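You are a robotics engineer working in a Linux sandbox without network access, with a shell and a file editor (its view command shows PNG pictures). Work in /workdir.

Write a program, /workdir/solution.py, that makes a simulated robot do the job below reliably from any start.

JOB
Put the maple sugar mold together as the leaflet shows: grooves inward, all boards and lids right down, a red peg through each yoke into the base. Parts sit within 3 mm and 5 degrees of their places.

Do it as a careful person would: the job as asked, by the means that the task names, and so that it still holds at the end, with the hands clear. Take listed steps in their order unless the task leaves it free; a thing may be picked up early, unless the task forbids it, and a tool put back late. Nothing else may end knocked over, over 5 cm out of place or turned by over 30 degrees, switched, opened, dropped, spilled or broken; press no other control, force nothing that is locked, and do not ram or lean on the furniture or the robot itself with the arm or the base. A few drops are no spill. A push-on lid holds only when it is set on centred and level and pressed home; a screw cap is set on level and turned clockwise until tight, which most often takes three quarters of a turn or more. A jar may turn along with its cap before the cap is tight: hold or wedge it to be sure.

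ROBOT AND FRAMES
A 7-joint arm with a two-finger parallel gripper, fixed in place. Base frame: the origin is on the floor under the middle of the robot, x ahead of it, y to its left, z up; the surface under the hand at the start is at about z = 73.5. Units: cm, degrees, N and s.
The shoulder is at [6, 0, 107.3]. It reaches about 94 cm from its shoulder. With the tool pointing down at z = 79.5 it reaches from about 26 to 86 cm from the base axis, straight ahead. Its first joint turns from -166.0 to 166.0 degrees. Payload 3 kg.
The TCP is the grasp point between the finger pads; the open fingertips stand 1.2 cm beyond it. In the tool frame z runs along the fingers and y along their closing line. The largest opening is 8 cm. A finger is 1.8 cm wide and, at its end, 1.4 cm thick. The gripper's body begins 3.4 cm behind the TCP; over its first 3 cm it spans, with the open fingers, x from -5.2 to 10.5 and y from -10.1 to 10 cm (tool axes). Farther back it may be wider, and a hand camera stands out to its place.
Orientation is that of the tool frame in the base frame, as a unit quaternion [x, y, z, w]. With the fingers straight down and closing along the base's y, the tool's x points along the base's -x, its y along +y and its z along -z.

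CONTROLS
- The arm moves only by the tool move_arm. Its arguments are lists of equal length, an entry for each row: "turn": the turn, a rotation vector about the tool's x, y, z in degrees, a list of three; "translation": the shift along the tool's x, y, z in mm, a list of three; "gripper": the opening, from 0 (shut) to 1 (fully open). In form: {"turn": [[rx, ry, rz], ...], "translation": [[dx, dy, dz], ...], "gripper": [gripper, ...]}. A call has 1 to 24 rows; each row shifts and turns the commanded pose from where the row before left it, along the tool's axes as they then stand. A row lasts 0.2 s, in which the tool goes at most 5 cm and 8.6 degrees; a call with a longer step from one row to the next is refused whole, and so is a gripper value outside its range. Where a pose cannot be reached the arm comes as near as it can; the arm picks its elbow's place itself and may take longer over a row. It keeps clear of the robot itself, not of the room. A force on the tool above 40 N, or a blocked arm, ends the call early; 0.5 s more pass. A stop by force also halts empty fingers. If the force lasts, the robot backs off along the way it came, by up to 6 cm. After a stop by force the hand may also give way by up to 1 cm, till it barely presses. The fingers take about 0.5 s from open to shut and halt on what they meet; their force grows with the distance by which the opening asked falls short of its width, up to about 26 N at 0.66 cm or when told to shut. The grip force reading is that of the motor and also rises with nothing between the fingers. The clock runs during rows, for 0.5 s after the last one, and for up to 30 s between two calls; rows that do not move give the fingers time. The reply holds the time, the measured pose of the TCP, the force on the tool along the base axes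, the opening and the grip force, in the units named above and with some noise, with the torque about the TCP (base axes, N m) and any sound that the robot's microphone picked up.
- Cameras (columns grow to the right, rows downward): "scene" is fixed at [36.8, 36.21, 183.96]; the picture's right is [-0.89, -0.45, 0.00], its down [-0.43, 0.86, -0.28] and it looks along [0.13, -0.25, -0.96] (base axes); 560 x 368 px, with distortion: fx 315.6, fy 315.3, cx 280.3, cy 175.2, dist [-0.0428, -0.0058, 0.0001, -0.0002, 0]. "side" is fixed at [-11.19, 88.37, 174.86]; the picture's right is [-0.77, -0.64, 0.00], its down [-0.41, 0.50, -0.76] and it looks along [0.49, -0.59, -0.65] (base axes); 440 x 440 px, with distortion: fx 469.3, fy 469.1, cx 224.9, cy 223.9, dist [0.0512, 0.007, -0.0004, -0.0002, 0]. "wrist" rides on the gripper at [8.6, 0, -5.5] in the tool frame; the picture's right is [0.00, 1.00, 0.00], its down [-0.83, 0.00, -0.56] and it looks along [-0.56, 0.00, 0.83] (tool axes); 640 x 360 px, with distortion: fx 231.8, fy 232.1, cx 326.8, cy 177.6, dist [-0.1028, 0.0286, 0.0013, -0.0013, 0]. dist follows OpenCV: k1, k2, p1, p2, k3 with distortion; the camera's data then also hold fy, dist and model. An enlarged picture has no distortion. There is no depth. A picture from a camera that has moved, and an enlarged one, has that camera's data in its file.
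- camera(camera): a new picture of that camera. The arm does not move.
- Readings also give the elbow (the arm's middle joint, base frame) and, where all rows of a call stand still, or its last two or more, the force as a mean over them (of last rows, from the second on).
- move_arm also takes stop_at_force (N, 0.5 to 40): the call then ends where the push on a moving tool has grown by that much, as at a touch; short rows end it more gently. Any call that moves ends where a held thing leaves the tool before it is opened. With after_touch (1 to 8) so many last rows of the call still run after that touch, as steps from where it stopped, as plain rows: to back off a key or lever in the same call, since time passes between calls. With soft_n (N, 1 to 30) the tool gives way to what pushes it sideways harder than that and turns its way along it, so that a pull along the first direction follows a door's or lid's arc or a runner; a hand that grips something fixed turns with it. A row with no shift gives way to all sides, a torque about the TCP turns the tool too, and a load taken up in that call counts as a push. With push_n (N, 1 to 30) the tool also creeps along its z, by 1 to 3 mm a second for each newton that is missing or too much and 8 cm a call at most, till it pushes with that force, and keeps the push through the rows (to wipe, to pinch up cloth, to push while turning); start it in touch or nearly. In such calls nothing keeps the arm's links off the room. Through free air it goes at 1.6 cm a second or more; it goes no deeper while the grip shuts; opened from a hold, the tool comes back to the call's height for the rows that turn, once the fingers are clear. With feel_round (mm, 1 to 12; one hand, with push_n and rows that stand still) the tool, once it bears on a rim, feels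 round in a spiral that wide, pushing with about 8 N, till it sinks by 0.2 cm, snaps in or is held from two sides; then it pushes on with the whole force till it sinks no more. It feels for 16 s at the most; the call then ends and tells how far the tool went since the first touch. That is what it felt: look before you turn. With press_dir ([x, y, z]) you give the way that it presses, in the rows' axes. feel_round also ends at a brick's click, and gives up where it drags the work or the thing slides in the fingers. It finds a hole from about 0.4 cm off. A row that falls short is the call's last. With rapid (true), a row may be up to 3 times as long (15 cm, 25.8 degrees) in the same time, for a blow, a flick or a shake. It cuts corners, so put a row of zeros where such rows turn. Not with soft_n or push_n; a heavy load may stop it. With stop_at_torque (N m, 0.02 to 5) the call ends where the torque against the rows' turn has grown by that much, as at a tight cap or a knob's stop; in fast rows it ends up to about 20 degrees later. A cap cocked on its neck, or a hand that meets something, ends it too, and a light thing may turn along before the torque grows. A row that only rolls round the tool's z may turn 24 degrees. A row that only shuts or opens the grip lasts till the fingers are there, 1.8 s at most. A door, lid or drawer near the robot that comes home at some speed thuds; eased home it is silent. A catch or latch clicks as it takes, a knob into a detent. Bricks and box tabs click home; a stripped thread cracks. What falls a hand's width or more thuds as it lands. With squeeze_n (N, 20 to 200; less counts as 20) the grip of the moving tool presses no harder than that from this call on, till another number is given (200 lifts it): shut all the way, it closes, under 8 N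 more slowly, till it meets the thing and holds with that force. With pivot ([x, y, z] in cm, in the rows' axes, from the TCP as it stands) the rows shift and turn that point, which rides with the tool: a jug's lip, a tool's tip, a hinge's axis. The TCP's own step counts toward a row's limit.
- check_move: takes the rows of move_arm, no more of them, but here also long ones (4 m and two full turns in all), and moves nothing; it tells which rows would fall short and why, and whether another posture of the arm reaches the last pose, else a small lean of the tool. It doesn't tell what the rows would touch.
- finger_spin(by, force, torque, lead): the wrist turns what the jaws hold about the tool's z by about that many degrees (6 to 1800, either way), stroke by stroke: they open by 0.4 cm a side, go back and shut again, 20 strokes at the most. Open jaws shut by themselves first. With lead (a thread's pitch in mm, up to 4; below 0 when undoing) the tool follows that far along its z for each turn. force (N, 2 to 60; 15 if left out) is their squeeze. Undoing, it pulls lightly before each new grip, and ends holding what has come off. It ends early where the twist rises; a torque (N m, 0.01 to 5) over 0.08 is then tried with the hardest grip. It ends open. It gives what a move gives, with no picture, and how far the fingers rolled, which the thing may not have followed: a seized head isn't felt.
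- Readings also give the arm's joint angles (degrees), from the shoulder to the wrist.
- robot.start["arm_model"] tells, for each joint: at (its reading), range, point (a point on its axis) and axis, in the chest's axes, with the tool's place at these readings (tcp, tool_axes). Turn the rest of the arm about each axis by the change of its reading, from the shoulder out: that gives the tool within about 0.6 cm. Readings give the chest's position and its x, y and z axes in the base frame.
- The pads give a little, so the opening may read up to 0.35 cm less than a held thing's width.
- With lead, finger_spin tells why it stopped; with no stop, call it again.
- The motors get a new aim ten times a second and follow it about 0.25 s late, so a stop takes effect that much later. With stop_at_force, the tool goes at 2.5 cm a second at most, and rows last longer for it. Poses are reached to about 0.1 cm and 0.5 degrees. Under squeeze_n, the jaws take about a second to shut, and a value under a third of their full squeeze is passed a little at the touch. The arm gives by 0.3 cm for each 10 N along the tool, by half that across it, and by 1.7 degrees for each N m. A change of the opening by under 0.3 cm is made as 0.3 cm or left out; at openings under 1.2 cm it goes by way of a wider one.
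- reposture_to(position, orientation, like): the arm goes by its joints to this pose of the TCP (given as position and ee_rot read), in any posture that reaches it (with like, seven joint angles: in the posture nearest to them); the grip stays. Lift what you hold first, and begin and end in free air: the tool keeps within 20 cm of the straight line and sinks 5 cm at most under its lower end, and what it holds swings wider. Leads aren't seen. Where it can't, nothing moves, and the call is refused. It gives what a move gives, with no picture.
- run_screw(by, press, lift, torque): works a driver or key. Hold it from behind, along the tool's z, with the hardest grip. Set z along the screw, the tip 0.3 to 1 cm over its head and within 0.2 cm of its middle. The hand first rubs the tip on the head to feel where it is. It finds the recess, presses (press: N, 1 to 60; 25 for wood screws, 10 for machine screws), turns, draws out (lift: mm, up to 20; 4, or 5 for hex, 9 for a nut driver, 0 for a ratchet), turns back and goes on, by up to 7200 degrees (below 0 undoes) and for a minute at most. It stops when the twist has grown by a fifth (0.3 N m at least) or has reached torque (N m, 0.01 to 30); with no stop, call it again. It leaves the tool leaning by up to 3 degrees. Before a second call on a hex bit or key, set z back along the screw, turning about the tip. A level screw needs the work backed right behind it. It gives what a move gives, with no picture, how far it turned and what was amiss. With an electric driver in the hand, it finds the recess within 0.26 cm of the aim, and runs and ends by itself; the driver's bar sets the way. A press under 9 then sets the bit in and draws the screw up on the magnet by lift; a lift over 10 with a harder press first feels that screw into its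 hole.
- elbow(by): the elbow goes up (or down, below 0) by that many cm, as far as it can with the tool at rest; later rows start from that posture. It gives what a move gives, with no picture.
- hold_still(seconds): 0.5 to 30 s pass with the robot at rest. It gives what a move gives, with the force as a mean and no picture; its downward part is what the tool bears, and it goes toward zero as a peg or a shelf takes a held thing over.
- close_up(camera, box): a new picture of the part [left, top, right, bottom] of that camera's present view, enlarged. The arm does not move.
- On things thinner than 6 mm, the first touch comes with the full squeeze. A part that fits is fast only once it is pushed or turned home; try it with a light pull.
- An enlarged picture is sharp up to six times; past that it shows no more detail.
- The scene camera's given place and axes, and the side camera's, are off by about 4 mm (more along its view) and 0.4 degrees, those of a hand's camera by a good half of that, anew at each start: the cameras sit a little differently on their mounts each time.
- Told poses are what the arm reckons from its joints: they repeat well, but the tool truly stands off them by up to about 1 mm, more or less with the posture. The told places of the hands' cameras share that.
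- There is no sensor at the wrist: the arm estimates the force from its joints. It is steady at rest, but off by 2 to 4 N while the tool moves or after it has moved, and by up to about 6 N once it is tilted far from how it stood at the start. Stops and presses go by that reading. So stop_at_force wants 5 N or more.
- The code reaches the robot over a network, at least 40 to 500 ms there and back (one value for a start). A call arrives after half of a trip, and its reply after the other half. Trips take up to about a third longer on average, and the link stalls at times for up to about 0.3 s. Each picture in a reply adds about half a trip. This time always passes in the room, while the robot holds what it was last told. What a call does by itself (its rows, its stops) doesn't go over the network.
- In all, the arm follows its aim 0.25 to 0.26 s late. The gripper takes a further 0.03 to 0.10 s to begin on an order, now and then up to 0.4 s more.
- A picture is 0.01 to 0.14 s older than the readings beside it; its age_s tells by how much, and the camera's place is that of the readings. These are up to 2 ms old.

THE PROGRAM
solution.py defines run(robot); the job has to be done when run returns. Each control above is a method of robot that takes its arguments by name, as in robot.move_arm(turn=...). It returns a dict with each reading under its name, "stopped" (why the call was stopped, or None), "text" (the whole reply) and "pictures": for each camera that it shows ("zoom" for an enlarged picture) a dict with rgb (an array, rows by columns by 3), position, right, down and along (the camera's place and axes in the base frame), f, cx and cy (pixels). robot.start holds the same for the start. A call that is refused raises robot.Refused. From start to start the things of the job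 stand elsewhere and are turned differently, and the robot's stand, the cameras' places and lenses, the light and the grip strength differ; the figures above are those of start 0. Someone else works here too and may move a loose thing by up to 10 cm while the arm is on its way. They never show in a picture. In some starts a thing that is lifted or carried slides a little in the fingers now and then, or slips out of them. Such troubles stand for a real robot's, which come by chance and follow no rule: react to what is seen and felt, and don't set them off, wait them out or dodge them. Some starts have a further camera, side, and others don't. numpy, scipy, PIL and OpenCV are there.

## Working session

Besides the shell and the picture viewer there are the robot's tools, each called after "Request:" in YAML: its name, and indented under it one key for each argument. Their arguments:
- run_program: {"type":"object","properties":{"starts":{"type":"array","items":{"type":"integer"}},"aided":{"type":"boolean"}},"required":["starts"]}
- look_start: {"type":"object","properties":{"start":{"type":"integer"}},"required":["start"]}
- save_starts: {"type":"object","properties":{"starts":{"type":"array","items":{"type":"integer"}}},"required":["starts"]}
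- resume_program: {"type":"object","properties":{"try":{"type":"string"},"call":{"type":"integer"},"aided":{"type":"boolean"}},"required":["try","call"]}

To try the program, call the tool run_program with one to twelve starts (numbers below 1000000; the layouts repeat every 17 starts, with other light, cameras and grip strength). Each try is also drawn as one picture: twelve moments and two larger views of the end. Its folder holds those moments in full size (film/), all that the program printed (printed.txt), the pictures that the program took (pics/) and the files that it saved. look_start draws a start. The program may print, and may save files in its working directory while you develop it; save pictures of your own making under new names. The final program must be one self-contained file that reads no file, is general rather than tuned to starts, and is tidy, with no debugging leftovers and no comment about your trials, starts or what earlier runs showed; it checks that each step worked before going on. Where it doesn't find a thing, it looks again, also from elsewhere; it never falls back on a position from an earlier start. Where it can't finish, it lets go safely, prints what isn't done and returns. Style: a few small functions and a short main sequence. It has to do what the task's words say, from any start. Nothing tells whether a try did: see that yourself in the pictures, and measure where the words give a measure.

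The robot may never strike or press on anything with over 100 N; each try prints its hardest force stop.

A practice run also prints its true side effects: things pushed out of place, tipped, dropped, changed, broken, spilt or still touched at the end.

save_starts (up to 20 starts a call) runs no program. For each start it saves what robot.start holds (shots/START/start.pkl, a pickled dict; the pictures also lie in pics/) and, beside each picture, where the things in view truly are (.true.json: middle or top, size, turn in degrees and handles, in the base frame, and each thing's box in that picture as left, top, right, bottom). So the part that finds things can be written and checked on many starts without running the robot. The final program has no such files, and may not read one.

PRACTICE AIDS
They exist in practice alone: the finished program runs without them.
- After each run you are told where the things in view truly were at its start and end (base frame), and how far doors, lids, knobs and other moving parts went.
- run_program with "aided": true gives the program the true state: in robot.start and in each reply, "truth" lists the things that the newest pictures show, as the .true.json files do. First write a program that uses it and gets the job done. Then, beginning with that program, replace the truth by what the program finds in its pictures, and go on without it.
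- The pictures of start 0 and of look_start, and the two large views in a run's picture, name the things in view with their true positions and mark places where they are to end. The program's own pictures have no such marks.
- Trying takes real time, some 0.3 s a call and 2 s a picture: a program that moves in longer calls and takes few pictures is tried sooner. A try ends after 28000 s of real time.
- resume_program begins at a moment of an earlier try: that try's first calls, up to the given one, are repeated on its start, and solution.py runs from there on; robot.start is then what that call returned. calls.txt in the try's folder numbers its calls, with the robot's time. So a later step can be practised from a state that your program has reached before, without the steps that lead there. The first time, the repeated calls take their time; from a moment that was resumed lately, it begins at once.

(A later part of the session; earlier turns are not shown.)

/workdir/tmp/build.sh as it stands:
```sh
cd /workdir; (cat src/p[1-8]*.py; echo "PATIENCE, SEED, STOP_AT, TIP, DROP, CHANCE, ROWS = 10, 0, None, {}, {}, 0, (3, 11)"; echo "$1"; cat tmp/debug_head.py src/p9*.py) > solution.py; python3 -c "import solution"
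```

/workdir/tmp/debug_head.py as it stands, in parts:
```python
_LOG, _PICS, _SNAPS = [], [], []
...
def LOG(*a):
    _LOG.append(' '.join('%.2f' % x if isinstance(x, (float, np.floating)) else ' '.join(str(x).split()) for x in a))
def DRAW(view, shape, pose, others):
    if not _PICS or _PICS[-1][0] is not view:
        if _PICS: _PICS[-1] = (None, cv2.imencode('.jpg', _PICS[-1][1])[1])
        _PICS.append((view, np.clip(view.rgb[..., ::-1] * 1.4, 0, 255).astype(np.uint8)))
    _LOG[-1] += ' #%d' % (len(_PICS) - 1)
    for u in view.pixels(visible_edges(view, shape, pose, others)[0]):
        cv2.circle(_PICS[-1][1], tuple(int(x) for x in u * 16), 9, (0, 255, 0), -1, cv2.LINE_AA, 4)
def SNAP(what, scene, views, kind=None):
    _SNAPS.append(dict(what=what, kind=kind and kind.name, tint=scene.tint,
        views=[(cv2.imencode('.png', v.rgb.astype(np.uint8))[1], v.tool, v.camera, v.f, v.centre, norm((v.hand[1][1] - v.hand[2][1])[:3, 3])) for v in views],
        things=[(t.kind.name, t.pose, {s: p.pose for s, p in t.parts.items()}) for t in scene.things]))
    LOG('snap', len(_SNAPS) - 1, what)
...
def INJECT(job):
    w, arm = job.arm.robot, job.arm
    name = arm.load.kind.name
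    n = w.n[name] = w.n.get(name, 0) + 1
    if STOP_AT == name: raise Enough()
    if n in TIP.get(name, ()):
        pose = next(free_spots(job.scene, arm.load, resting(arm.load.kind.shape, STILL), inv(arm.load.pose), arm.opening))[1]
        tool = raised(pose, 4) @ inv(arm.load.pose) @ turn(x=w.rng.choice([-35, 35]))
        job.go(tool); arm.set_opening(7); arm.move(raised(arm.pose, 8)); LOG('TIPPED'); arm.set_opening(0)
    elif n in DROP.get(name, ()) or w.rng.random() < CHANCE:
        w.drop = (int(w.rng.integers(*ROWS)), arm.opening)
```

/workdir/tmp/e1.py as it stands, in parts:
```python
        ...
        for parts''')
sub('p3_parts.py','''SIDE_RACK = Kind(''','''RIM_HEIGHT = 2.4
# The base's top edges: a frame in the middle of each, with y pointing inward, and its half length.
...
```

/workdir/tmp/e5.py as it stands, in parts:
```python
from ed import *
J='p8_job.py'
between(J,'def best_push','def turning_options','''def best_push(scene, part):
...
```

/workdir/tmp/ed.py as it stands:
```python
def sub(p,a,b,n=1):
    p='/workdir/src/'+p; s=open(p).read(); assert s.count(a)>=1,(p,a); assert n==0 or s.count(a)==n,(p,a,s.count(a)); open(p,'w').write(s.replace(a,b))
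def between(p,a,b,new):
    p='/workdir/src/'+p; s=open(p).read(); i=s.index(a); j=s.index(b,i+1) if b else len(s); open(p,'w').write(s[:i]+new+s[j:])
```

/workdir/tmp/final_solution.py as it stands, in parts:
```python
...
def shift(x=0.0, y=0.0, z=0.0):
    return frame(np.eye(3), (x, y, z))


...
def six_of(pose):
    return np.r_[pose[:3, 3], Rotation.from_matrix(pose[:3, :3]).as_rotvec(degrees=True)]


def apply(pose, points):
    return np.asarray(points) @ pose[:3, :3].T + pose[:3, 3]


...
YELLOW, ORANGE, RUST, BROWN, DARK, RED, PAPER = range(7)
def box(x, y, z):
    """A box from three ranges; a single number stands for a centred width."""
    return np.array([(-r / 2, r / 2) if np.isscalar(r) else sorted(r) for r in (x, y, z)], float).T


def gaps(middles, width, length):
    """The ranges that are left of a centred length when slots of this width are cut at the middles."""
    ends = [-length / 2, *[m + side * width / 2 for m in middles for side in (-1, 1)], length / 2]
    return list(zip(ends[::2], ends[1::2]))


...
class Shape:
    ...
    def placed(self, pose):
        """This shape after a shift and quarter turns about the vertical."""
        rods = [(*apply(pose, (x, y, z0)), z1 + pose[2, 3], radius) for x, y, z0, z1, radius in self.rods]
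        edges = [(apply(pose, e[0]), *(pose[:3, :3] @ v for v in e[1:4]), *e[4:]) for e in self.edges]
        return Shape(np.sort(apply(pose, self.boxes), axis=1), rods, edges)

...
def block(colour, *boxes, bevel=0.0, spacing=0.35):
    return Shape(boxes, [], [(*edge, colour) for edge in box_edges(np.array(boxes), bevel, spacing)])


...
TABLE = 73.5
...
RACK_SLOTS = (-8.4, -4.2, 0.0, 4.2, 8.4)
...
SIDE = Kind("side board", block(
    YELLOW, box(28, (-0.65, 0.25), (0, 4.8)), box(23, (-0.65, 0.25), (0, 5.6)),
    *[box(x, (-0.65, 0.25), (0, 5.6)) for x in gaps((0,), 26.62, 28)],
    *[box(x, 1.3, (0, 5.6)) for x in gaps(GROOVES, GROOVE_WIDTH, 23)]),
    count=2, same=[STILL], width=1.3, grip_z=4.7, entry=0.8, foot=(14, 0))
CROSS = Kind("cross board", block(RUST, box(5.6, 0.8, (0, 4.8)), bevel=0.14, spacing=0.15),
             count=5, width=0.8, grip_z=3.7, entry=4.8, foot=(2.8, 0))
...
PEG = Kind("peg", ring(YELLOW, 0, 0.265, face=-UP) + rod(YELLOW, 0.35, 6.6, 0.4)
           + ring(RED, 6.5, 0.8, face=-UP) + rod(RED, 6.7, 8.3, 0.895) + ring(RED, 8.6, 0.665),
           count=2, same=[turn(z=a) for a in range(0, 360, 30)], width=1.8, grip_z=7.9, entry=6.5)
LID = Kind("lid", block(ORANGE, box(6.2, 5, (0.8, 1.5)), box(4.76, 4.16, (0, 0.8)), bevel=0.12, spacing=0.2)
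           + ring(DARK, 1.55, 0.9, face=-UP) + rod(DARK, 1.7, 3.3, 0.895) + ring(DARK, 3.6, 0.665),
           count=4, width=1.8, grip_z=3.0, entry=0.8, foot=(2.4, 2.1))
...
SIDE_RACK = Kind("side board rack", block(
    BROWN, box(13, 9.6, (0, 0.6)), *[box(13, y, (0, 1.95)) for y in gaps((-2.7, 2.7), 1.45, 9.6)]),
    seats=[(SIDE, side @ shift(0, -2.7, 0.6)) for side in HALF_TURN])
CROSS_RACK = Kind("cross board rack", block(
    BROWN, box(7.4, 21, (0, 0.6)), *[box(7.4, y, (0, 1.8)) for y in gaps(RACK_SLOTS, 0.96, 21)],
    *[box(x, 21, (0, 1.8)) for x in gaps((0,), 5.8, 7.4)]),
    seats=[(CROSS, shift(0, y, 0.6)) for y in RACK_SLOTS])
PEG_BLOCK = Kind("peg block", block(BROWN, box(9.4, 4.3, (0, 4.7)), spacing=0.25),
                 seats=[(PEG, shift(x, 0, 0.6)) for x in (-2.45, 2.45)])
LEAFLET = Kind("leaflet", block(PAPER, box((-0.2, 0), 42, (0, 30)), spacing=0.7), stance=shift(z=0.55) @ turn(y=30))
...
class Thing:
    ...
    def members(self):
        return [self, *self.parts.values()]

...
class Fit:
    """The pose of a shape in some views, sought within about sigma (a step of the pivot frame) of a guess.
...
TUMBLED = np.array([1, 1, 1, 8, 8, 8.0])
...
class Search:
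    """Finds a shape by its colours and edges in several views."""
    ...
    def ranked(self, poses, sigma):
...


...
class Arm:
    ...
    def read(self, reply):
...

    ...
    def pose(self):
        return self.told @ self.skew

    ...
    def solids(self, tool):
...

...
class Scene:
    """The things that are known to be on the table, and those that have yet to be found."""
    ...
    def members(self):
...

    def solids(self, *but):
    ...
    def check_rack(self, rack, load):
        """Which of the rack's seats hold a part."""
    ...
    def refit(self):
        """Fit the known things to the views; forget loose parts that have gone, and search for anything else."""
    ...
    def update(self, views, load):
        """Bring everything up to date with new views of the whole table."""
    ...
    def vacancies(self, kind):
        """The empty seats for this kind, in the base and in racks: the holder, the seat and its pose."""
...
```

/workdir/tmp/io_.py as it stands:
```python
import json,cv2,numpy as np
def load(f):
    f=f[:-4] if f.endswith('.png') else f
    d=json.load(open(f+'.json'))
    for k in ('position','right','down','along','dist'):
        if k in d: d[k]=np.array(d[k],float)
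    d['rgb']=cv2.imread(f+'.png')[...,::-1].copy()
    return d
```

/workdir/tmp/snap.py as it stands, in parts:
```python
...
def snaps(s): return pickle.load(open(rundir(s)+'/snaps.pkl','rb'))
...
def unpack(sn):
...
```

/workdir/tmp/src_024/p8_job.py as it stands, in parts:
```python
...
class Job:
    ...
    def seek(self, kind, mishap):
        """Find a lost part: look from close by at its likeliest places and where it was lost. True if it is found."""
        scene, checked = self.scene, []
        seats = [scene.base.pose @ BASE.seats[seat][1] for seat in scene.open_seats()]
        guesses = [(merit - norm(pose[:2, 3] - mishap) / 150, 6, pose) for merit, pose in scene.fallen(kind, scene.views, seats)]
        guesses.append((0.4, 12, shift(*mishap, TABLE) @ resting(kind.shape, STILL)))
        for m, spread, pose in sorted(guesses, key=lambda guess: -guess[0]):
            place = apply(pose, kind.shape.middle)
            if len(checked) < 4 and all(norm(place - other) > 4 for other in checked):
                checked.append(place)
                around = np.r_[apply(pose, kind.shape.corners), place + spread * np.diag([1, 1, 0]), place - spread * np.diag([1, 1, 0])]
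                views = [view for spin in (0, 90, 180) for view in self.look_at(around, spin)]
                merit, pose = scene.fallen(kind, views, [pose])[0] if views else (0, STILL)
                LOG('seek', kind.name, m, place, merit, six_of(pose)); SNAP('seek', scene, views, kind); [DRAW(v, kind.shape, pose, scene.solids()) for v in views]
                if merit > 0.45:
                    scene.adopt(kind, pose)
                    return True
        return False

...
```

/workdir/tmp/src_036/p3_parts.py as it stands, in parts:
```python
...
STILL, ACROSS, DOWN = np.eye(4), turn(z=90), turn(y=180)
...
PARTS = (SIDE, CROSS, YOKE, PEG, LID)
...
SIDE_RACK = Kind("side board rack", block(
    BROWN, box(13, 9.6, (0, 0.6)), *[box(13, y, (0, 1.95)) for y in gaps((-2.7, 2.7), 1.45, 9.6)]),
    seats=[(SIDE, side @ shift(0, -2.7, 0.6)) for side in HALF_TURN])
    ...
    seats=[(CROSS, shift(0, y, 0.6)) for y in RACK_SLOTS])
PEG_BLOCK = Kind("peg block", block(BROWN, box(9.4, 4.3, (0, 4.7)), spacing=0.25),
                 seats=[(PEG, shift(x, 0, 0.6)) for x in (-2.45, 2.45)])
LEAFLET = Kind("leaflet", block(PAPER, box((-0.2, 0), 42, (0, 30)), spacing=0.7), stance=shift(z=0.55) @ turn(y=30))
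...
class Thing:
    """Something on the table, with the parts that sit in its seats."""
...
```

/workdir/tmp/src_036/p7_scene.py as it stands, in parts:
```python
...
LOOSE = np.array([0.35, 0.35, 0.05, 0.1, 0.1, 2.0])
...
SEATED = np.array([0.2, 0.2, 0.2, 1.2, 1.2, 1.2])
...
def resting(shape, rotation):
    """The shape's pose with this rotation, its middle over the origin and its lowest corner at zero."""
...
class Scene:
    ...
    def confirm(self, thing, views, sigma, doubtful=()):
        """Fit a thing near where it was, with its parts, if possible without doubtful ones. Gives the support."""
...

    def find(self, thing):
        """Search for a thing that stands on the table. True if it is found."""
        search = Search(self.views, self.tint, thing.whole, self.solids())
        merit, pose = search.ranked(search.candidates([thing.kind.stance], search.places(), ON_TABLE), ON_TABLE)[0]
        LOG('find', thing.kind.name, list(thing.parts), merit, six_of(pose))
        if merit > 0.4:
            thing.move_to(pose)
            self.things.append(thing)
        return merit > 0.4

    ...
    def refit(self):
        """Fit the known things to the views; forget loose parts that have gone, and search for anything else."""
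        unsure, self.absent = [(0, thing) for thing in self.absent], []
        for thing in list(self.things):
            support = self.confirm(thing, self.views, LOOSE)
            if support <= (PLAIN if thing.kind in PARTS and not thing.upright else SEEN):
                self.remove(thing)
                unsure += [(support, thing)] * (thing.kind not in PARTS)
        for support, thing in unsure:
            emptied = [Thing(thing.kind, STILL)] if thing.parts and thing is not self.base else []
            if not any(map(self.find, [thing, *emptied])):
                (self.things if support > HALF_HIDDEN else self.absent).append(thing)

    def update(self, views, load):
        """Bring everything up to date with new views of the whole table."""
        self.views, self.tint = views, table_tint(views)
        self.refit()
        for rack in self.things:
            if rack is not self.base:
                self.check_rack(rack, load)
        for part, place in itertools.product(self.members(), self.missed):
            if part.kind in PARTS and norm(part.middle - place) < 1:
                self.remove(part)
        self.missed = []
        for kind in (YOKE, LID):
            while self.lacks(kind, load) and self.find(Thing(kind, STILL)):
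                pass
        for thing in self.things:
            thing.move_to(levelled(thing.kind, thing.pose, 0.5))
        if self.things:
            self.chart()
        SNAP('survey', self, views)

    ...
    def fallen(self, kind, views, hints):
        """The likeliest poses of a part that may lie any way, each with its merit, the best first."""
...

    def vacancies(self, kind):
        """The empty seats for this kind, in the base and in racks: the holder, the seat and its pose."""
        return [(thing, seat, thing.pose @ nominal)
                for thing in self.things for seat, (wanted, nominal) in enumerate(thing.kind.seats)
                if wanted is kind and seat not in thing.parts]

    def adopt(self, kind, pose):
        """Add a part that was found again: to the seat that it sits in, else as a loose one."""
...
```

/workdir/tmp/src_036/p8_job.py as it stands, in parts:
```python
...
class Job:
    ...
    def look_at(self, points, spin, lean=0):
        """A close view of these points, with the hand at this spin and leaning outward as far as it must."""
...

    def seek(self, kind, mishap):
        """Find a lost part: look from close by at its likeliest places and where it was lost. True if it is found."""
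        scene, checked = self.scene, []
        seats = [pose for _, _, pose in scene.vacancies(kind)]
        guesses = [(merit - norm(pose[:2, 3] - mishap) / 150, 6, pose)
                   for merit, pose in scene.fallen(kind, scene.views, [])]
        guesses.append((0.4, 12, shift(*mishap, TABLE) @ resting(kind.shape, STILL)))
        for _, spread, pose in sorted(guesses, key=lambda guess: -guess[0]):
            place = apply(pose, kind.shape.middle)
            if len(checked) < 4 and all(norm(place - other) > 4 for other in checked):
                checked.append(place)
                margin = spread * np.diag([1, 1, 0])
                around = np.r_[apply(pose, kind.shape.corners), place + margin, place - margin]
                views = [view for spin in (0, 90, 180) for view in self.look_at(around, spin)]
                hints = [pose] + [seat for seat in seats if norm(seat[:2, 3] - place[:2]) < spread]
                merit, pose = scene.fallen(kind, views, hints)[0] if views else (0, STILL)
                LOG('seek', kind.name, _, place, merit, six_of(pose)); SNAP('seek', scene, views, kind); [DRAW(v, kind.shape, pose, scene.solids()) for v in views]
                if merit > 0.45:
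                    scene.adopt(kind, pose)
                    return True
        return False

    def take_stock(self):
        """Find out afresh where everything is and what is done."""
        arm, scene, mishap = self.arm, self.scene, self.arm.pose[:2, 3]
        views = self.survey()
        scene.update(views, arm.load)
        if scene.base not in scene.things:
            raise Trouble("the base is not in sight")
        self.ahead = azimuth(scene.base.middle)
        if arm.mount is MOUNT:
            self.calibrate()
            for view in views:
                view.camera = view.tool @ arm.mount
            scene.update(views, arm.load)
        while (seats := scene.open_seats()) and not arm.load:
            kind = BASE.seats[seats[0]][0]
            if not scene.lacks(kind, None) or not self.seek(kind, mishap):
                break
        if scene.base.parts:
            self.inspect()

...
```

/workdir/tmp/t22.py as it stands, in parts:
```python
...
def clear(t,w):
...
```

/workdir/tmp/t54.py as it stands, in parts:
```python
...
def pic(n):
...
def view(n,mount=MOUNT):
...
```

View /workdir/tmp/a.png

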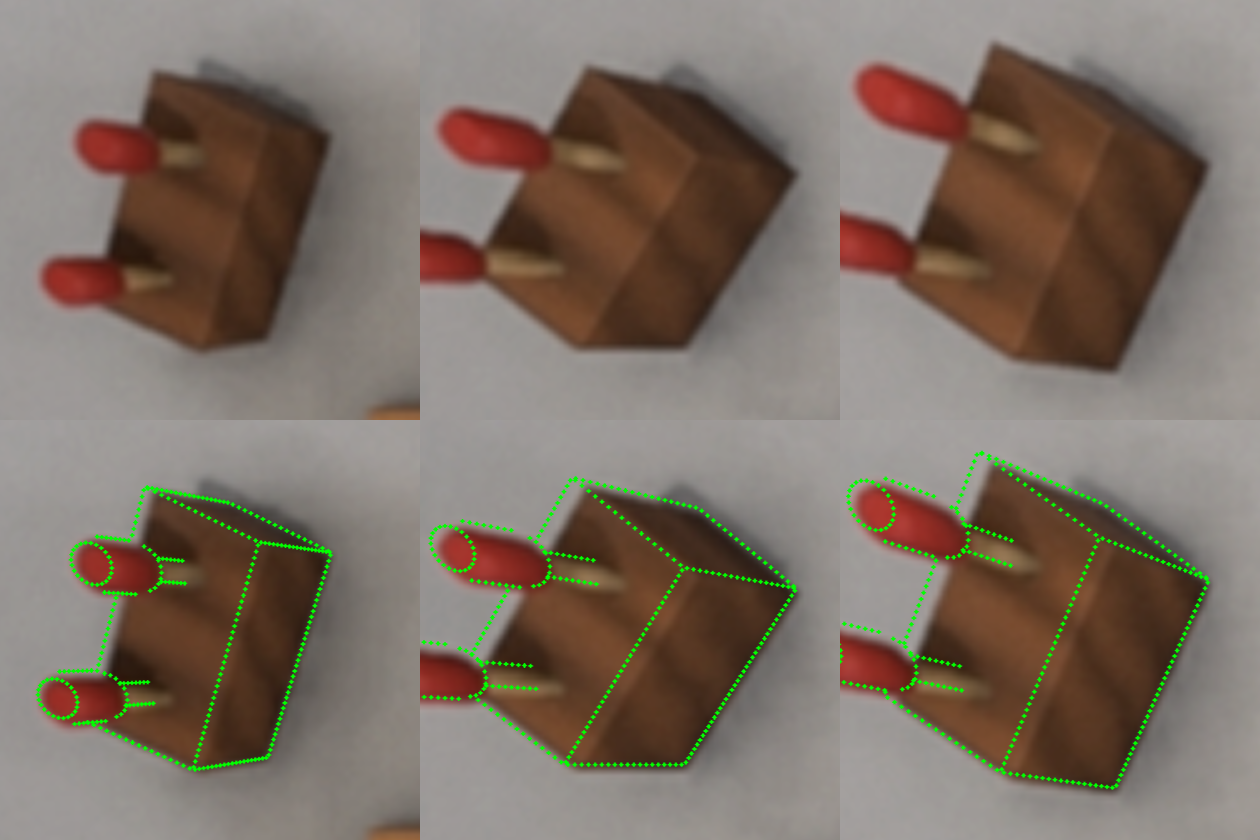

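```bash
cd /workdir/tmp; cat > t58.py <<'E'
from snap import *
# survey snapshots after calibration + block pose; scan dimensions
data=[]
for d in sorted(glob.glob('/workdir/runs/03[1-35]_start*')):
    S=pickle.load(open(d+'/snaps.pkl','rb')); sv=[s for s in S if s['what']=='survey']
    for s in sv[1:4]:
        sc,V=unpack(s)
        b=[t for t in sc.things if t.kind is PEG_BLOCK]
        if b and len(b[0].parts)==2: data.append((V,b[0].pose,d[-12:])); break
print(len(data))
def make(L,W,H,bev=0):
    sh=block(BROWN,box(L,W,(0,H)),spacing=0.25,bevel=bev)
    return sum((PEG.shape.placed(shift(x,0,0.6)) for x in (-2.45,2.45)),sh)
def ev(*p):
    sh=make(*p); F=[Fit(V,sh,pose,[0.25,0.25,0.05,0.05,0.05,1.5]) for V,pose,_ in data]
    return np.mean([f.support for f in F]),np.min([f.support for f in F]),np.mean([f.share for f in F])
if __name__=='__main__':
    for H in (3.8,4.0,4.2,4.4,4.7): print('H',H,np.round(ev(9.4,4.3,H),3),flush=True)
    for W in (4.0,4.15,4.4,4.5,4.6): print('W',W,np.round(ev(9.4,W,4.2),3),flush=True)
    for L in (9.0,9.2,9.6): print('L',L,np.round(ev(L,4.3,4.2),3),flush=True)
E
time python3 t58.py; for k in "base" "side board rack" "cross board rack" "leaflet" "yoke" "lid"; do echo -n "$k: "; grep -h "^find $k \[" ../runs/03[0-5]_*/log.txt | sed 's/^[^]]*\] //' | awk '{print $1}' | sort -n | awk '{a[NR]=$1} END{print NR, a[1],a[2],a[3],a[4],a[5],a[6],a[int(NR/5)], a[int(NR/2)], a[NR]}'; done
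```

```text
22
H 3.8 [0.7  0.59 0.85]
H 4.0 [0.82 0.65 0.89]
H 4.2 [0.85 0.7  0.9 ]
H 4.4 [0.84 0.71 0.9 ]
H 4.7 [0.72 0.56 0.85]
W 4.0 [0.77 0.67 0.85]
W 4.15 [0.84 0.71 0.9 ]
W 4.4 [0.84 0.7  0.9 ]
W 4.5 [0.84 0.7  0.9 ]
W 4.6 [0.82 0.57 0.88]
L 9.0 [0.74 0.64 0.84]
L 9.2 [0.82 0.7  0.89]
L 9.6 [0.85 0.71 0.91]
base: 33 0.62 0.63 0.65 0.66 0.70 0.70 0.70 0.83 0.95
side board rack: 33 0.45 0.48 0.57 0.60 0.61 0.63 0.63 0.69 0.79
cross board rack: 33 0.50 0.51 0.59 0.61 0.62 0.63 0.63 0.77 0.87
leaflet: 34 0.39 0.41 0.54 0.59 0.61 0.61 0.61 0.79 0.92
yoke: 73 0.07 0.07 0.11 0.16 0.27 0.36 0.56 0.70 0.89
lid: 143 0.41 0.41 0.41 0.43 0.44 0.47 0.69 0.78 0.93
real	0m14.188s
user	0m26.270s
sys	0m0.923s
```

```bash
cd /workdir/tmp; nproc; cat > t59.py <<'E'
from snap import *
from multiprocessing import Pool
data={}
for d in sorted(glob.glob('/workdir/runs/03[0-35]_start*')):
    S=pickle.load(open(d+'/snaps.pkl','rb')); sv=[s for s in S if s['what']=='survey']
    data[d[-3:]]=[unpack(s) for s in (sv[1],sv[-1])]
def peg(L,W,H): return block(BROWN,box(L,W,(0,H)),spacing=0.25)
def side(L,W,H,F,G): return block(BROWN, box(L, W, (0, F)), *[box(L, y, (0, H)) for y in gaps((-2.7, 2.7), G, W)])
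def cross(W,L,H,F,G,I): return block(BROWN, box(W, L, (0, F)), *[box(W, y, (0, H)) for y in gaps(RACK_SLOTS, G, L)],*[box(x, L, (0, H)) for x in gaps((0,), I, W)])
def leaf(W,H,z,a): return block(PAPER, box((-0.2, 0), W, (0, H)), spacing=0.7)
M={'peg block':(peg,[9.5,4.3,4.3]),'side board rack':(side,[13,9.6,1.95,0.6,1.45]),'cross board rack':(cross,[7.4,21,1.8,0.6,0.96,5.8])}
def ev(a):
    name,p=a; sh0=M[name][0](*p); F=[]
    for pair in data.values():
        for sc,V in pair:
            for t in sc.things:
                if t.kind.name==name:
                    sh=sum((t.kind.seats[s][0].shape.placed(t.kind.seats[s][1]) for s in t.parts),sh0)
                    F.append(Fit(V,sh,t.pose,[0.2,0.2,0.03,0.05,0.05,1.0],sc.solids(*t.members())))
    return round(np.mean([f.support for f in F]),3),round(np.mean([f.share for f in F]),3)
if __name__=='__main__':
  with Pool(4) as P:
    for name,(_,p) in M.items():
        print(name,p,ev((name,p)))
        for i in range(len(p)):
            ds=(-0.3,-0.15,0.15,0.3); R=P.map(ev,[(name,[x+d*(j==i) for j,x in enumerate(p)]) for d in ds])
            print('  ',i,p[i],[(float(a),float(b)) for a,b in R],flush=True)
E
time OMP_NUM_THREADS=1 python3 t59.py
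```

```text
2
peg block [9.5, 4.3, 4.3] (np.float64(0.842), np.float64(0.91))
   0 9.5 [(0.818, 0.895), (0.83, 0.903), (0.851, 0.914), (0.829, 0.9)]
   1 4.3 [(0.773, 0.862), (0.838, 0.906), (0.838, 0.908), (0.787, 0.879)]
   2 4.3 [(0.786, 0.888), (0.832, 0.906), (0.842, 0.906), (0.799, 0.889)]
side board rack [13, 9.6, 1.95, 0.6, 1.45] (np.float64(0.834), np.float64(0.895))
   0 13 [(0.842, 0.895), (0.838, 0.895), (0.82, 0.888), (0.753, 0.871)]
   1 9.6 [(0.826, 0.886), (0.832, 0.891), (0.834, 0.896), (0.829, 0.893)]
   2 1.95 [(0.817, 0.885), (0.83, 0.891), (0.833, 0.893), (0.808, 0.885)]
   3 0.6 [(0.837, 0.896), (0.836, 0.895), (0.832, 0.892), (0.824, 0.891)]
   4 1.45 [(0.836, 0.896), (0.84, 0.897), (0.829, 0.89), (0.813, 0.878)]
cross board rack [7.4, 21, 1.8, 0.6, 0.96, 5.8] (np.float64(0.898), np.float64(0.935))
   0 7.4 [(0.871, 0.922), (0.882, 0.927), (0.901, 0.938), (0.861, 0.915)]
   1 21 [(0.893, 0.932), (0.896, 0.933), (0.899, 0.934), (0.893, 0.927)]
   2 1.8 [(0.891, 0.931), (0.903, 0.938), (0.894, 0.931), (0.878, 0.92)]
   3 0.6 [(0.895, 0.932), (0.897, 0.934), (0.9, 0.937), (0.898, 0.937)]
   4 0.96 [(0.889, 0.93), (0.895, 0.933), (0.886, 0.927), (0.838, 0.902)]
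   5 5.8 [(0.894, 0.932), (0.897, 0.935), (0.897, 0.934), (0.895, 0.932)]
real	6m17.484s
user	11m42.854s
sys	0m9.985s
```

```bash
cd /workdir/tmp; bash build.sh 'STOP_AT="side board"'
```

```text
(no output)
```

Request:
run_program:
  starts: [303]

```text
start 303: the program ran to its end; ended at 100 s after 45 calls; force stops 0; side effects: none; picture: runs/038_start303/film.png
truly, at the start (base frame, cm): sugar mold base middle [66.0, 12.5, 74.7], turned -84.0 degrees; grooved side board middle [71.1, 48.7, 76.9], turned -98.0 degrees; grooved side board middle [65.7, 49.4, 76.9], turned 82.0 degrees; cross board middle [54.1, 52.7, 76.5], turned -100.0 degrees; cross board middle [53.3, 48.5, 76.5], turned -100.0 degrees; cross board middle [52.6, 44.4, 76.5], turned -100.0 degrees; cross board middle [51.8, 40.3, 76.5], turned -100.0 degrees; cross board middle [51.1, 36.1, 76.5], turned -100.0 degrees; dark yoke middle [49.5, -0.2, 75.1], turned 0.0 degrees; red peg middle [54.3, -30.5, 78.4], turned -118.0 degrees; dark yoke middle [51.7, -13.3, 75.1], turned -71.0 degrees; red peg middle [58.7, -32.9, 78.4], turned -118.0 degrees; press lid middle [61.9, -9.8, 75.3], turned -75.0 degrees; press lid middle [67.9, -25.2, 75.3], turned -92.0 degrees; press lid middle [72.4, -10.0, 75.3], turned 104.0 degrees; press lid middle [77.1, -20.8, 75.3], turned -80.0 degrees
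truly, at the end (base frame, cm): sugar mold base middle [66.0, 12.5, 74.7], turned -84.0 degrees; grooved side board middle [71.1, 48.7, 76.9], turned -98.0 degrees; grooved side board middle [54.9, 24.9, 76.3], turned 75.0 degrees; cross board middle [54.1, 52.7, 76.5], turned -100.0 degrees; cross board middle [53.3, 48.5, 76.5], turned -100.0 degrees; cross board middle [52.6, 44.4, 76.5], turned -100.0 degrees; cross board middle [51.8, 40.3, 76.5], turned -100.0 degrees; cross board middle [51.1, 36.1, 76.5], turned -100.0 degrees; dark yoke middle [49.5, -0.2, 75.1], turned 0.0 degrees; red peg middle [54.3, -30.5, 78.4], turned -118.0 degrees; dark yoke middle [51.7, -13.3, 75.1], turned -71.0 degrees; red peg middle [58.7, -32.9, 78.4], turned -118.0 degrees; press lid middle [61.9, -9.8, 75.3], turned -75.0 degrees; press lid middle [67.9, -25.2, 75.3], turned -92.0 degrees; press lid middle [72.4, -10.0, 75.3], turned 104.0 degrees; press lid middle [77.1, -20.8, 75.3], turned -80.0 degrees
done 0 [] 99.5
```

```bash
cd /workdir; cp tmp/final_solution.py solution.py; grep "peg\|mount" runs/038_start303/log.txt; for n in 003 007 018; do cmp runs/037_start303/pics/${n}_zoom.png runs/038_start303/pics/${n}_zoom.png; done
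```

```text
find peg block [0, 1] 0.32 [ 56.56 -31.81 73.34 -0.01 -0.06 -27.39]
find peg block [] 0.29 [ 56.51 -31.77 73.31 0.02 -0.03 -27.3 ]
mount [ 0.02 0.16 -0.38 0.16 0.08 0.05]
find peg block [0, 1] 0.61 [ 56.52 -31.74 73.33 0.13 0.16 152.56]
confirm peg 0.60 110 [ 0.09 -0.07 -0.01 -0.1 -0.14 -0.01]
confirm peg 0.61 104 [ 0.01 0.02 -0.02 -0.46 0.02 -0.03]
runs/037_start303/pics/003_zoom.png runs/038_start303/pics/003_zoom.png differ: byte 44, line 3
runs/037_start303/pics/007_zoom.png runs/038_start303/pics/007_zoom.png differ: byte 44, line 3
runs/037_start303/pics/018_zoom.png runs/038_start303/pics/018_zoom.png differ: byte 44, line 3
```

```bash
cd /workdir/tmp; cat > t60.py <<'E'
from t54 import *
from t54 import _LOG
import snap
mount=pickle.load(open('m303.pkl','rb'))
N=sorted(int(f.split('/')[-1].split('_')[0]) for f in glob.glob(d+'/pics/*zoom.png'))
W=[n for n in N if pic(n)['f']<220 and n<560]; print(W)
for seed in range(3):
    sc=Scene(); sc.update([view(n) for n in W[:4]],None)
    sc.things=[t for t in sc.things if t.kind in (PEG_BLOCK,LID,LEAFLET)]; sc.absent=[t for t in sc.absent if t.kind is PEG_BLOCK]
    for i in range(0,len(W),4):
        _LOG.clear(); sc.views=[view(n,mount) for n in W[i:i+4]]; sc.refit()
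        for r in sc.things: sc.check_rack(r,None)
        print(seed,W[i],[l[:34] for l in _LOG if 'peg' in l],[list(t.parts) for t in sc.things if t.kind is PEG_BLOCK])
E
python3 t60.py
```

```text
[3, 7, 11, 14, 46, 78, 107, 110, 114, 117, 280, 283, 287, 290, 381, 384, 387, 390, 446, 449, 452, 455, 499, 503, 506, 509]
0 3 ['find peg block [0, 1] 0.57 [ 56.55', 'confirm peg 0.60 104 [ 0.04 0.03 -', 'confirm peg 0.64 110 [ 0.1 -0.04 -'] [[0, 1]]
0 46 ['confirm peg block 0.61 343 [ 0.09 ', 'confirm peg 0.54 69 [ 0.02 -0.08 0', 'confirm peg 0.69 70 [ 0.08 -0.08 0'] [[0, 1]]
0 114 ['confirm peg block 0.57 1311 [-0.1 ', 'confirm peg 0.56 221 [ 0.09 0.07 0', 'confirm peg 0.62 232 [ 0.15 -0.02 '] [[0, 1]]
0 287 ['confirm peg block 0.76 50 [ 0.18 -', 'confirm peg 0.00 0 [0. 0. 0. 0. 0.', 'confirm peg 0.00 0 [0. 0. 0. 0. 0.'] [[]]
0 387 ['confirm peg block 0.60 615 [-0.19 ', 'confirm peg 0.52 173 [ 0.09 0.04 -', 'confirm peg 0.56 178 [ 0.17 -0.04 '] [[]]
0 452 ['confirm peg block 0.77 867 [ 0. -0', 'confirm peg 0.55 226 [ 0.09 0.03 0', 'confirm peg 0.61 230 [ 0.2 -0.02 0'] [[]]
0 506 ['confirm peg block 0.00 0 [0. 0. 0.', 'find peg block [] 0.46 [51.91 49.0', 'confirm peg 0.12 109 [ 0.16 -0.33 ', 'confirm peg 0.14 121 [-0.07 0.26 0'] [[]]
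1 3 ['find peg block [0, 1] 0.57 [ 56.55', 'confirm peg 0.61 104 [ 0.04 0.03 -', 'confirm peg 0.64 110 [ 0.1 -0.04 -'] [[0, 1]]
1 46 ['confirm peg block 0.61 343 [ 0.09 ', 'confirm peg 0.54 69 [ 0.02 -0.07 0', 'confirm peg 0.69 70 [ 0.08 -0.08 0'] [[0, 1]]
1 114 ['confirm peg block 0.57 1311 [-0.1 ', 'confirm peg 0.57 221 [ 0.09 0.07 0', 'confirm peg 0.62 232 [ 0.14 -0.02 '] [[0, 1]]
1 287 ['confirm peg block 0.76 50 [ 0.18 -', 'confirm peg 0.00 0 [0. 0. 0. 0. 0.', 'confirm peg 0.00 0 [0. 0. 0. 0. 0.'] [[]]
1 387 ['confirm peg block 0.60 615 [-0.19 ', 'confirm peg 0.52 173 [ 0.09 0.04 -', 'confirm peg 0.54 178 [ 0.17 -0.04 '] [[]]
1 452 ['confirm peg block 0.62 867 [-0. -0', 'confirm peg 0.55 224 [ 0.09 0.04 0', 'confirm peg 0.61 230 [ 0.2 -0.01 0'] [[]]
1 506 ['confirm peg block 0.00 0 [0. 0. 0.', 'find peg block [] 0.46 [ 51.92 49.', 'confirm peg 0.15 120 [-0.05 0.27 0', 'confirm peg 0.12 109 [ 0.17 -0.32 '] [[]]
2 3 ['find peg block [0, 1] 0.56 [ 56.55', 'confirm peg 0.58 104 [ 0.03 0.04 -', 'confirm peg 0.65 110 [ 0.1 -0.04 -'] [[0, 1]]
2 46 ['confirm peg block 0.61 343 [ 0.09 ', 'confirm peg 0.51 69 [ 0.02 -0.07 0', 'confirm peg 0.68 70 [ 0.08 -0.08 0'] [[0, 1]]
2 114 ['confirm peg block 0.56 1311 [-0.1 ', 'confirm peg 0.57 222 [ 0.08 0.06 0', 'confirm peg 0.61 232 [ 0.14 -0.02 '] [[0, 1]]
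2 287 ['confirm peg block 0.76 50 [ 0.19 -', 'confirm peg 0.00 0 [0. 0. 0. 0. 0.', 'confirm peg 0.00 0 [0. 0. 0. 0. 0.'] [[]]
2 387 ['confirm peg block 0.60 614 [-0.19 ', 'confirm peg 0.52 173 [ 0.09 0.04 -', 'confirm peg 0.56 178 [ 0.16 -0.05 '] [[]]
2 452 ['confirm peg block 0.78 869 [ 0. -0', 'confirm peg 0.54 227 [ 0.09 0.03 0', 'confirm peg 0.60 232 [ 0.19 -0.02 '] [[]]
2 506 ['confirm peg block 0.00 0 [0. 0. 0.', 'find peg block [] 0.45 [ 51.93 49.', 'confirm peg 0.15 121 [-0.06 0.26 0', 'confirm peg 0.12 109 [ 0.18 -0.33 '] [[]]
```

```bash
cd /workdir/tmp; sed -i 's/and n<560\]/and n<560 and n not in (46,78)]/; s/range(3)/range(2)/' t60.py; python3 t60.py
```

```text
[3, 7, 11, 14, 107, 110, 114, 117, 280, 283, 287, 290, 381, 384, 387, 390, 446, 449, 452, 455, 499, 503, 506, 509]
0 3 ['find peg block [0, 1] 0.57 [ 56.55', 'confirm peg 0.60 104 [ 0.04 0.03 -', 'confirm peg 0.64 110 [ 0.1 -0.04 -'] [[0, 1]]
0 107 ['confirm peg block 0.62 996 [ 0. 0.', 'confirm peg 0.61 181 [ 0.07 0.05 0', 'confirm peg 0.67 188 [ 0.16 -0.02 '] [[0, 1]]
0 280 ['confirm peg block 0.50 644 [-0.01 ', 'find peg block [0, 1] 0.41 [ 56.55', 'confirm peg 0.61 114 [ 0.1 -0.13 -', 'confirm peg 0.55 113 [ 0.03 -0.1 -'] [[0, 1]]
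0 381 ['confirm peg block 0.68 637 [-0.01 ', 'confirm peg 0.61 108 [ 0.1 -0.06 -', 'confirm peg 0.61 104 [ 0.01 0.03 -'] [[0, 1]]
0 446 ['confirm peg block 0.55 996 [ 0.03 ', 'confirm peg 0.62 186 [ 0.16 -0.02 ', 'confirm peg 0.55 177 [ 0.06 0.06 0'] [[0, 1]]
0 499 ['confirm peg block 0.53 638 [-0. -0', 'confirm peg 0.64 114 [ 0.14 -0.12 ', 'confirm peg 0.58 113 [ 0.03 -0.05 '] [[0, 1]]
1 3 ['find peg block [0, 1] 0.53 [ 56.55', 'confirm peg 0.60 104 [ 0.05 0.03 -', 'confirm peg 0.65 110 [ 0.1 -0.06 -'] [[0, 1]]
1 107 ['confirm peg block 0.55 996 [-0.01 ', 'confirm peg 0.59 179 [ 0.08 0.06 0', 'confirm peg 0.65 186 [ 0.17 -0.01 '] [[0, 1]]
1 280 ['confirm peg block 0.49 640 [ 0.01 ', 'find peg block [0, 1] 0.15 [60.99 ', 'find peg block [] 0.19 [61.06 20.7', 'confirm peg 0.58 113 [ 0.06 -0.12 ', 'confirm peg 0.57 114 [ 0.13 -0.16 '] [[0, 1]]
1 381 ['confirm peg block 0.74 637 [ 0. -0', 'confirm peg 0.66 104 [ 0.01 0.03 -', 'confirm peg 0.64 108 [ 0.11 -0.05 '] [[0, 1]]
1 446 ['confirm peg block 0.65 996 [ 0.04 ', 'confirm peg 0.56 177 [ 0.05 0.04 0', 'confirm peg 0.62 186 [ 0.16 -0.02 '] [[0, 1]]
1 499 ['confirm peg block 0.50 635 [-0.02 ', 'find peg block [0, 1] 0.18 [ 63.89', 'find peg block [] 0.24 [ 63.53 20.', 'confirm peg 0.56 113 [ 0.03 -0.12 ', 'confirm peg 0.55 114 [ 0.14 -0.19 '] [[0, 1]]
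```

```bash
cd /workdir/tmp; python3 - <<'E'
from ed import *
sub('p3_parts.py','box(9.4, 4.3, (0, 4.7))','box(9.6, 4.35, (0, 4.35))')
sub('p3_parts.py','for x in (-2.45, 2.45)','for x in (-2.5, 2.5)')
sub('p3_parts.py','BROWN, box(13, 9.6, (0, 0.6)), *[box(13, y, (0, 1.95))','BROWN, box(12.85, 9.6, (0, 0.6)), *[box(12.85, y, (0, 1.95))')
sub('p7_scene.py','''    def find(self, thing):
        """Search for a thing that stands on the table. True if it is found."""
        search = Search(self.views, self.tint, thing.whole, self.solids())
''','''    def find(self, thing, shape):
        """Search for a thing that stands on the table and has this shape. True if it is found."""
        search = Search(self.views, self.tint, shape, self.solids())
''')
sub('p7_scene.py','''            emptied = [Thing(thing.kind, STILL)] if thing.parts and thing is not self.base else []
            if not any(map(self.find, [thing, *emptied])):
''','''            emptied = [thing.kind.shape] if thing.parts and thing is not self.base else []
            if not any(self.find(thing, shape) for shape in [thing.whole, *emptied]):
''')
sub('p7_scene.py','self.find(Thing(kind, STILL)):','self.find(Thing(kind, STILL), kind.shape):')
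sub('p8_job.py','scene.fallen(kind, scene.views, [])','scene.fallen(kind, scene.views, seats)')
E
cat > t61.py <<'E'
from snap import *
from snap import _LOG
import collections
from multiprocessing import Pool
def one(d):
    S=pickle.load(open(d+'/snaps.pkl','rb')); sv=[s for s in S if s['what']=='survey']; out=[]
    for i,s in enumerate(sv[1:7]):
        sc,V=unpack(s)
        for t in sc.things:
            if t is sc.base and t.parts: continue
            if t.kind in PARTS and not t.upright: continue
            if t.kind is PEG_BLOCK:
                for k,p in t.parts.items(): p.pose=t.pose@PEG_BLOCK.seats[k][1]
            f=Fit(V,t.whole,t.pose,LOOSE,sc.solids(*t.members()),shift(*t.middle)); out.append((t.kind.name,f.support,f.count,d[-12:],i+1))
            if t is not sc.base:
                for k,(kind,nom) in enumerate(t.kind.seats):
                    _LOG.clear(); p=t.parts.pop(k,None)
                    x=sc.confirm(Thing(kind,t.pose@nom),V,SEATED*(1,1,0.3,1,1,1)); out.append((kind.name+(' in' if p else ' EMPTY'),x,int(_LOG[0].split(' [')[0].split()[-1]),d[-12:],i+1))
                    if p: t.parts[k]=p
    return out
if __name__=='__main__':
    with Pool(2) as P: R=sum(P.map(one,sorted(glob.glob('/workdir/runs/03[0-35]_start*'))),[])
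    K=collections.defaultdict(list)
    for r in R: K[r[0]].append(r[1:])
    for k,v in K.items():
        v.sort(); print(k,len(v),np.percentile([x[0] for x in v],[0,1,5,25,50,75,95,100]).round(2),[(round(float(a),2),*b) for a,*b in (v[-3:] if 'EMPTY' in k else v[:4])])
E
time OMP_NUM_THREADS=1 python3 t61.py
```

```text
base 28 [0.78 0.81 0.89 0.92 0.93 0.95 0.97 0.97] [(0.78, 2445, '030_start127', 1), (0.89, 2333, '030_start132', 1), (0.89, 2413, '033_start214', 1), (0.9, 2326, '033_start217', 1)]
side board rack 168 [0.56 0.68 0.75 0.83 0.87 0.9  0.95 0.97] [(0.56, 1169, '035_start216', 2), (0.68, 1439, '030_start127', 6), (0.68, 1438, '030_start127', 3), (0.71, 2766, '032_start211', 1)]
side board in 58 [0.67 0.67 0.7  0.76 0.81 0.86 0.89 0.91] [(0.67, 1454, '032_start211', 1), (0.68, 1463, '032_start206', 1), (0.68, 1564, '035_start216', 1), (0.71, 1305, '033_start215', 1)]
cross board rack 168 [0.71 0.8  0.82 0.86 0.9  0.93 0.98 0.99] [(0.71, 3428, '032_start207', 1), (0.79, 3325, '035_start218', 3), (0.8, 2009, '030_start133', 3), (0.8, 3307, '032_start209', 1)]
cross board in 304 [0.44 0.6  0.67 0.79 0.86 0.91 0.98 1.  ] [(0.44, 488, '032_start207', 1), (0.44, 481, '032_start207', 1), (0.58, 494, '032_start210', 1), (0.6, 308, '033_start215', 1)]
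peg block 167 [0.62 0.69 0.71 0.8  0.85 0.89 0.95 1.  ] [(0.62, 955, '030_start127', 4), (0.69, 624, '030_start130', 4), (0.69, 924, '030_start127', 1), (0.7, 651, '035_start218', 3)]
peg in 245 [0.49 0.5  0.54 0.62 0.67 0.76 0.86 1.  ] [(0.49, 184, '030_start127', 4), (0.49, 120, '035_start218', 3), (0.5, 117, '035_start218', 3), (0.5, 111, '035_start216', 1)]
leaflet 168 [0.72 0.74 0.87 0.91 0.93 0.95 0.98 1.  ] [(0.72, 343, '035_start218', 5), (0.74, 418, '035_start218', 6), (0.74, 419, '035_start218', 3), (0.76, 330, '035_start218', 2)]
yoke 185 [0.63 0.68 0.73 0.8  0.85 0.88 0.94 0.96] [(0.63, 455, '035_start216', 3), (0.67, 552, '035_start216', 4), (0.68, 471, '030_start131', 3), (0.69, 518, '030_start133', 3)]
lid 606 [0.72 0.74 0.77 0.82 0.86 0.91 0.95 0.98] [(0.72, 761, '030_start127', 3), (0.72, 1021, '030_start127', 5), (0.73, 693, '030_start127', 3), (0.73, 737, '033_start216', 3)]
side board EMPTY 278 [0.02 0.02 0.03 0.04 0.08 0.11 0.14 0.35] [(0.17, 879, '033_start213', 5), (0.17, 802, '035_start216', 2), (0.35, 1260, '035_start216', 2)]
cross board EMPTY 536 [0.06 0.06 0.09 0.14 0.32 0.42 0.5  0.69] [(0.59, 519, '033_start213', 3), (0.6, 506, '032_start210', 4), (0.69, 471, '031_start201', 3)]
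peg EMPTY 89 [0.1  0.11 0.13 0.17 0.24 0.29 0.55 0.82] [(0.59, 63, '030_start130', 6), (0.6, 63, '030_start130', 6), (0.82, 21, '031_start203', 6)]
real	3m58.552s
user	6m57.132s
sys	0m1.662s
```

```bash
cd /workdir/tmp; cat > t62.py <<'E'
from snap import *
from multiprocessing import Pool
def one(d):
    S=pickle.load(open(d+'/snaps.pkl','rb')); sv=[s for s in S if s['what']=='survey']; out=[]
    for kind,rack,i in ((PEG,PEG_BLOCK,3),(CROSS,CROSS_RACK,2),(SIDE,SIDE_RACK,1)):
        sc,V=unpack(sv[i]); t=[t for t in sc.things if t.kind is rack][0]
        if not t.parts: continue
        gone=[p.middle for p in t.parts.values()][:2]
        for k in list(t.parts)[:2]: del t.parts[k]
        seats=[p for _,_,p in sc.vacancies(kind)]
        R=sc.fallen(kind,V,seats)
        ok=[min(norm(apply(p,kind.shape.middle)-g) for g in gone)<1.5 for m,p in R]
        out.append((kind.name[:4],ok.index(True) if any(ok) else -1,round(float(R[ok.index(True)][0]),2) if any(ok) else 0,round(float(max(m for (m,_),o in zip(R,ok) if not o)),2)))
    return d[-12:],out
if __name__=='__main__':
    with Pool(2) as P:
        for r in P.imap(one,sorted(glob.glob('/workdir/runs/03[0-35]_start*'))[::2]): print(r,flush=True)
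E
time OMP_NUM_THREADS=1 python3 t62.py
```

```text
('030_start127', [('peg', 0, 0.49, 0.29), ('cros', 0, 0.73, 0.01), ('side', 0, 0.66, 0.38)])
('030_start130', [('peg', 0, 0.52, 0.09), ('cros', 0, 0.79, 0.31), ('side', 0, 0.74, 0.41)])
('030_start132', [('peg', 0, 0.53, 0.34), ('cros', 0, 0.84, 0.01), ('side', 0, 0.81, 0.35)])
('031_start200', [('peg', 0, 0.48, 0.28), ('cros', 0, 0.89, 0.0), ('side', 0, 0.73, 0.45)])
('031_start202', [('peg', 0, 0.54, 0.11), ('cros', 0, 0.81, 0.59), ('side', 0, 0.86, 0.45)])
('031_start204', [('peg', 0, 0.57, 0.37), ('cros', 0, 0.92, 0.0), ('side', 0, 0.86, 0.26)])
('032_start206', [('peg', 0, 0.53, 0.1), ('cros', 0, 0.93, 0.41), ('side', 0, 0.75, 0.51)])
('032_start208', [('peg', 0, 0.66, 0.19), ('cros', 0, 0.9, 0.55), ('side', 0, 0.84, 0.43)])
('032_start210', [('peg', 0, 0.56, 0.31), ('cros', 0, 0.82, 0.44), ('side', 0, 0.81, 0.42)])
('033_start212', [('peg', 0, 0.62, 0.36), ('cros', 0, 0.8, 0.57), ('side', 0, 0.84, 0.47)])
('033_start214', [('peg', 0, 0.5, 0.33), ('cros', 0, 0.8, 0.42), ('side', 0, 0.8, 0.4)])
('033_start216', [('peg', 0, 0.56, 0.26), ('cros', 0, 0.85, 0.64), ('side', 0, 0.84, 0.22)])
('035_start216', [('peg', 0, 0.63, 0.24), ('cros', 0, 0.88, 0.73), ('side', 0, 0.84, 0.37)])
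('035_start219', [('peg', 0, 0.6, 0.14), ('cros', 0, 0.75, 0.01), ('side', 0, 0.82, 0.23)])
real	1m36.040s
user	3m8.439s
sys	0m0.498s
```

```bash
cd /workdir/tmp; python3 - <<'E'
from ed import *
between('p8_job.py','    def seek(self, kind, mishap):','    def take_stock(self):','''    def seek(self, kind, mishap):
        """Find a lost part by looking from close by at the places where it may be. True if it is found."""
        scene = self.scene
        seats = [pose for _, _, pose in scene.vacancies(kind)]
        for pose, spread in scene.whereabouts(kind, mishap, seats):
            place, margin = apply(pose, kind.shape.middle), spread * np.diag([1, 1, 0])
            around = np.r_[apply(pose, kind.shape.corners), place + margin, place - margin]
            views = [view for spin in (0, 90, 180) for view in self.look_at(around, spin)]
            hints = [pose] + [seat for seat in seats if norm(seat[:2, 3] - place[:2]) < spread]
            merit, pose = scene.fallen(kind, views, hints)[0] if views else (0, STILL)
            LOG('seek', kind.name, spread, place, merit, six_of(pose)); SNAP('seek', scene, views, kind); [DRAW(v, kind.shape, pose, scene.solids()) for v in views]
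            if merit > 0.45:
                scene.adopt(kind, pose)
                return True
        return False

''')
sub('p7_scene.py','''    def vacancies(self, kind):''','''    def whereabouts(self, kind, mishap, seats):
        """Poses and spreads at which to look for a lost part: where it seems to lie, where it was lost, in a seat."""
        guesses = [(merit - norm(pose[:2, 3] - mishap) / 150, 6, pose)
                   for merit, pose in self.fallen(kind, self.views, [])]
        guesses.append((0.4, 12, shift(*mishap, TABLE) @ resting(kind.shape, STILL)))
        distinct = []
        for _, spread, pose in sorted(guesses, key=lambda guess: -guess[0]):
            if all(norm(apply(pose, kind.shape.middle) - apply(other, kind.shape.middle)) > 4 for other, _ in distinct):
                distinct.append((pose, spread))
        seated = Search(self.views, self.tint, kind.shape, self.solids()).ranked(seats, TUMBLED / 2)
        return distinct[:4] + [(pose, 6) for merit, pose in seated[:1] if merit > 0.3]

    def vacancies(self, kind):''')
s=open('debug_head.py').read()
s=s.replace("""    if STOP_AT == name""","""    if n == 1 and name in FORGET:
        for t in job.scene.things:
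            if t.kind.name == FORGET[name]: t.parts = {}; LOG('FORGOT', t.kind.name)
    if STOP_AT == name""")
open('debug_head.py','w').write(s)
b=open('build.sh').read().replace('echo "$1"','echo "FORGET = {}"; echo "$1"'); open('build.sh','w').write(b)
E
python3 final.py; python3 lint.py; bash build.sh 'PATIENCE=14; FORGET={"yoke":"peg block","side board":"cross board rack"}'
```

```text
1702 lines; longest 120
unused def run
over120 0
```

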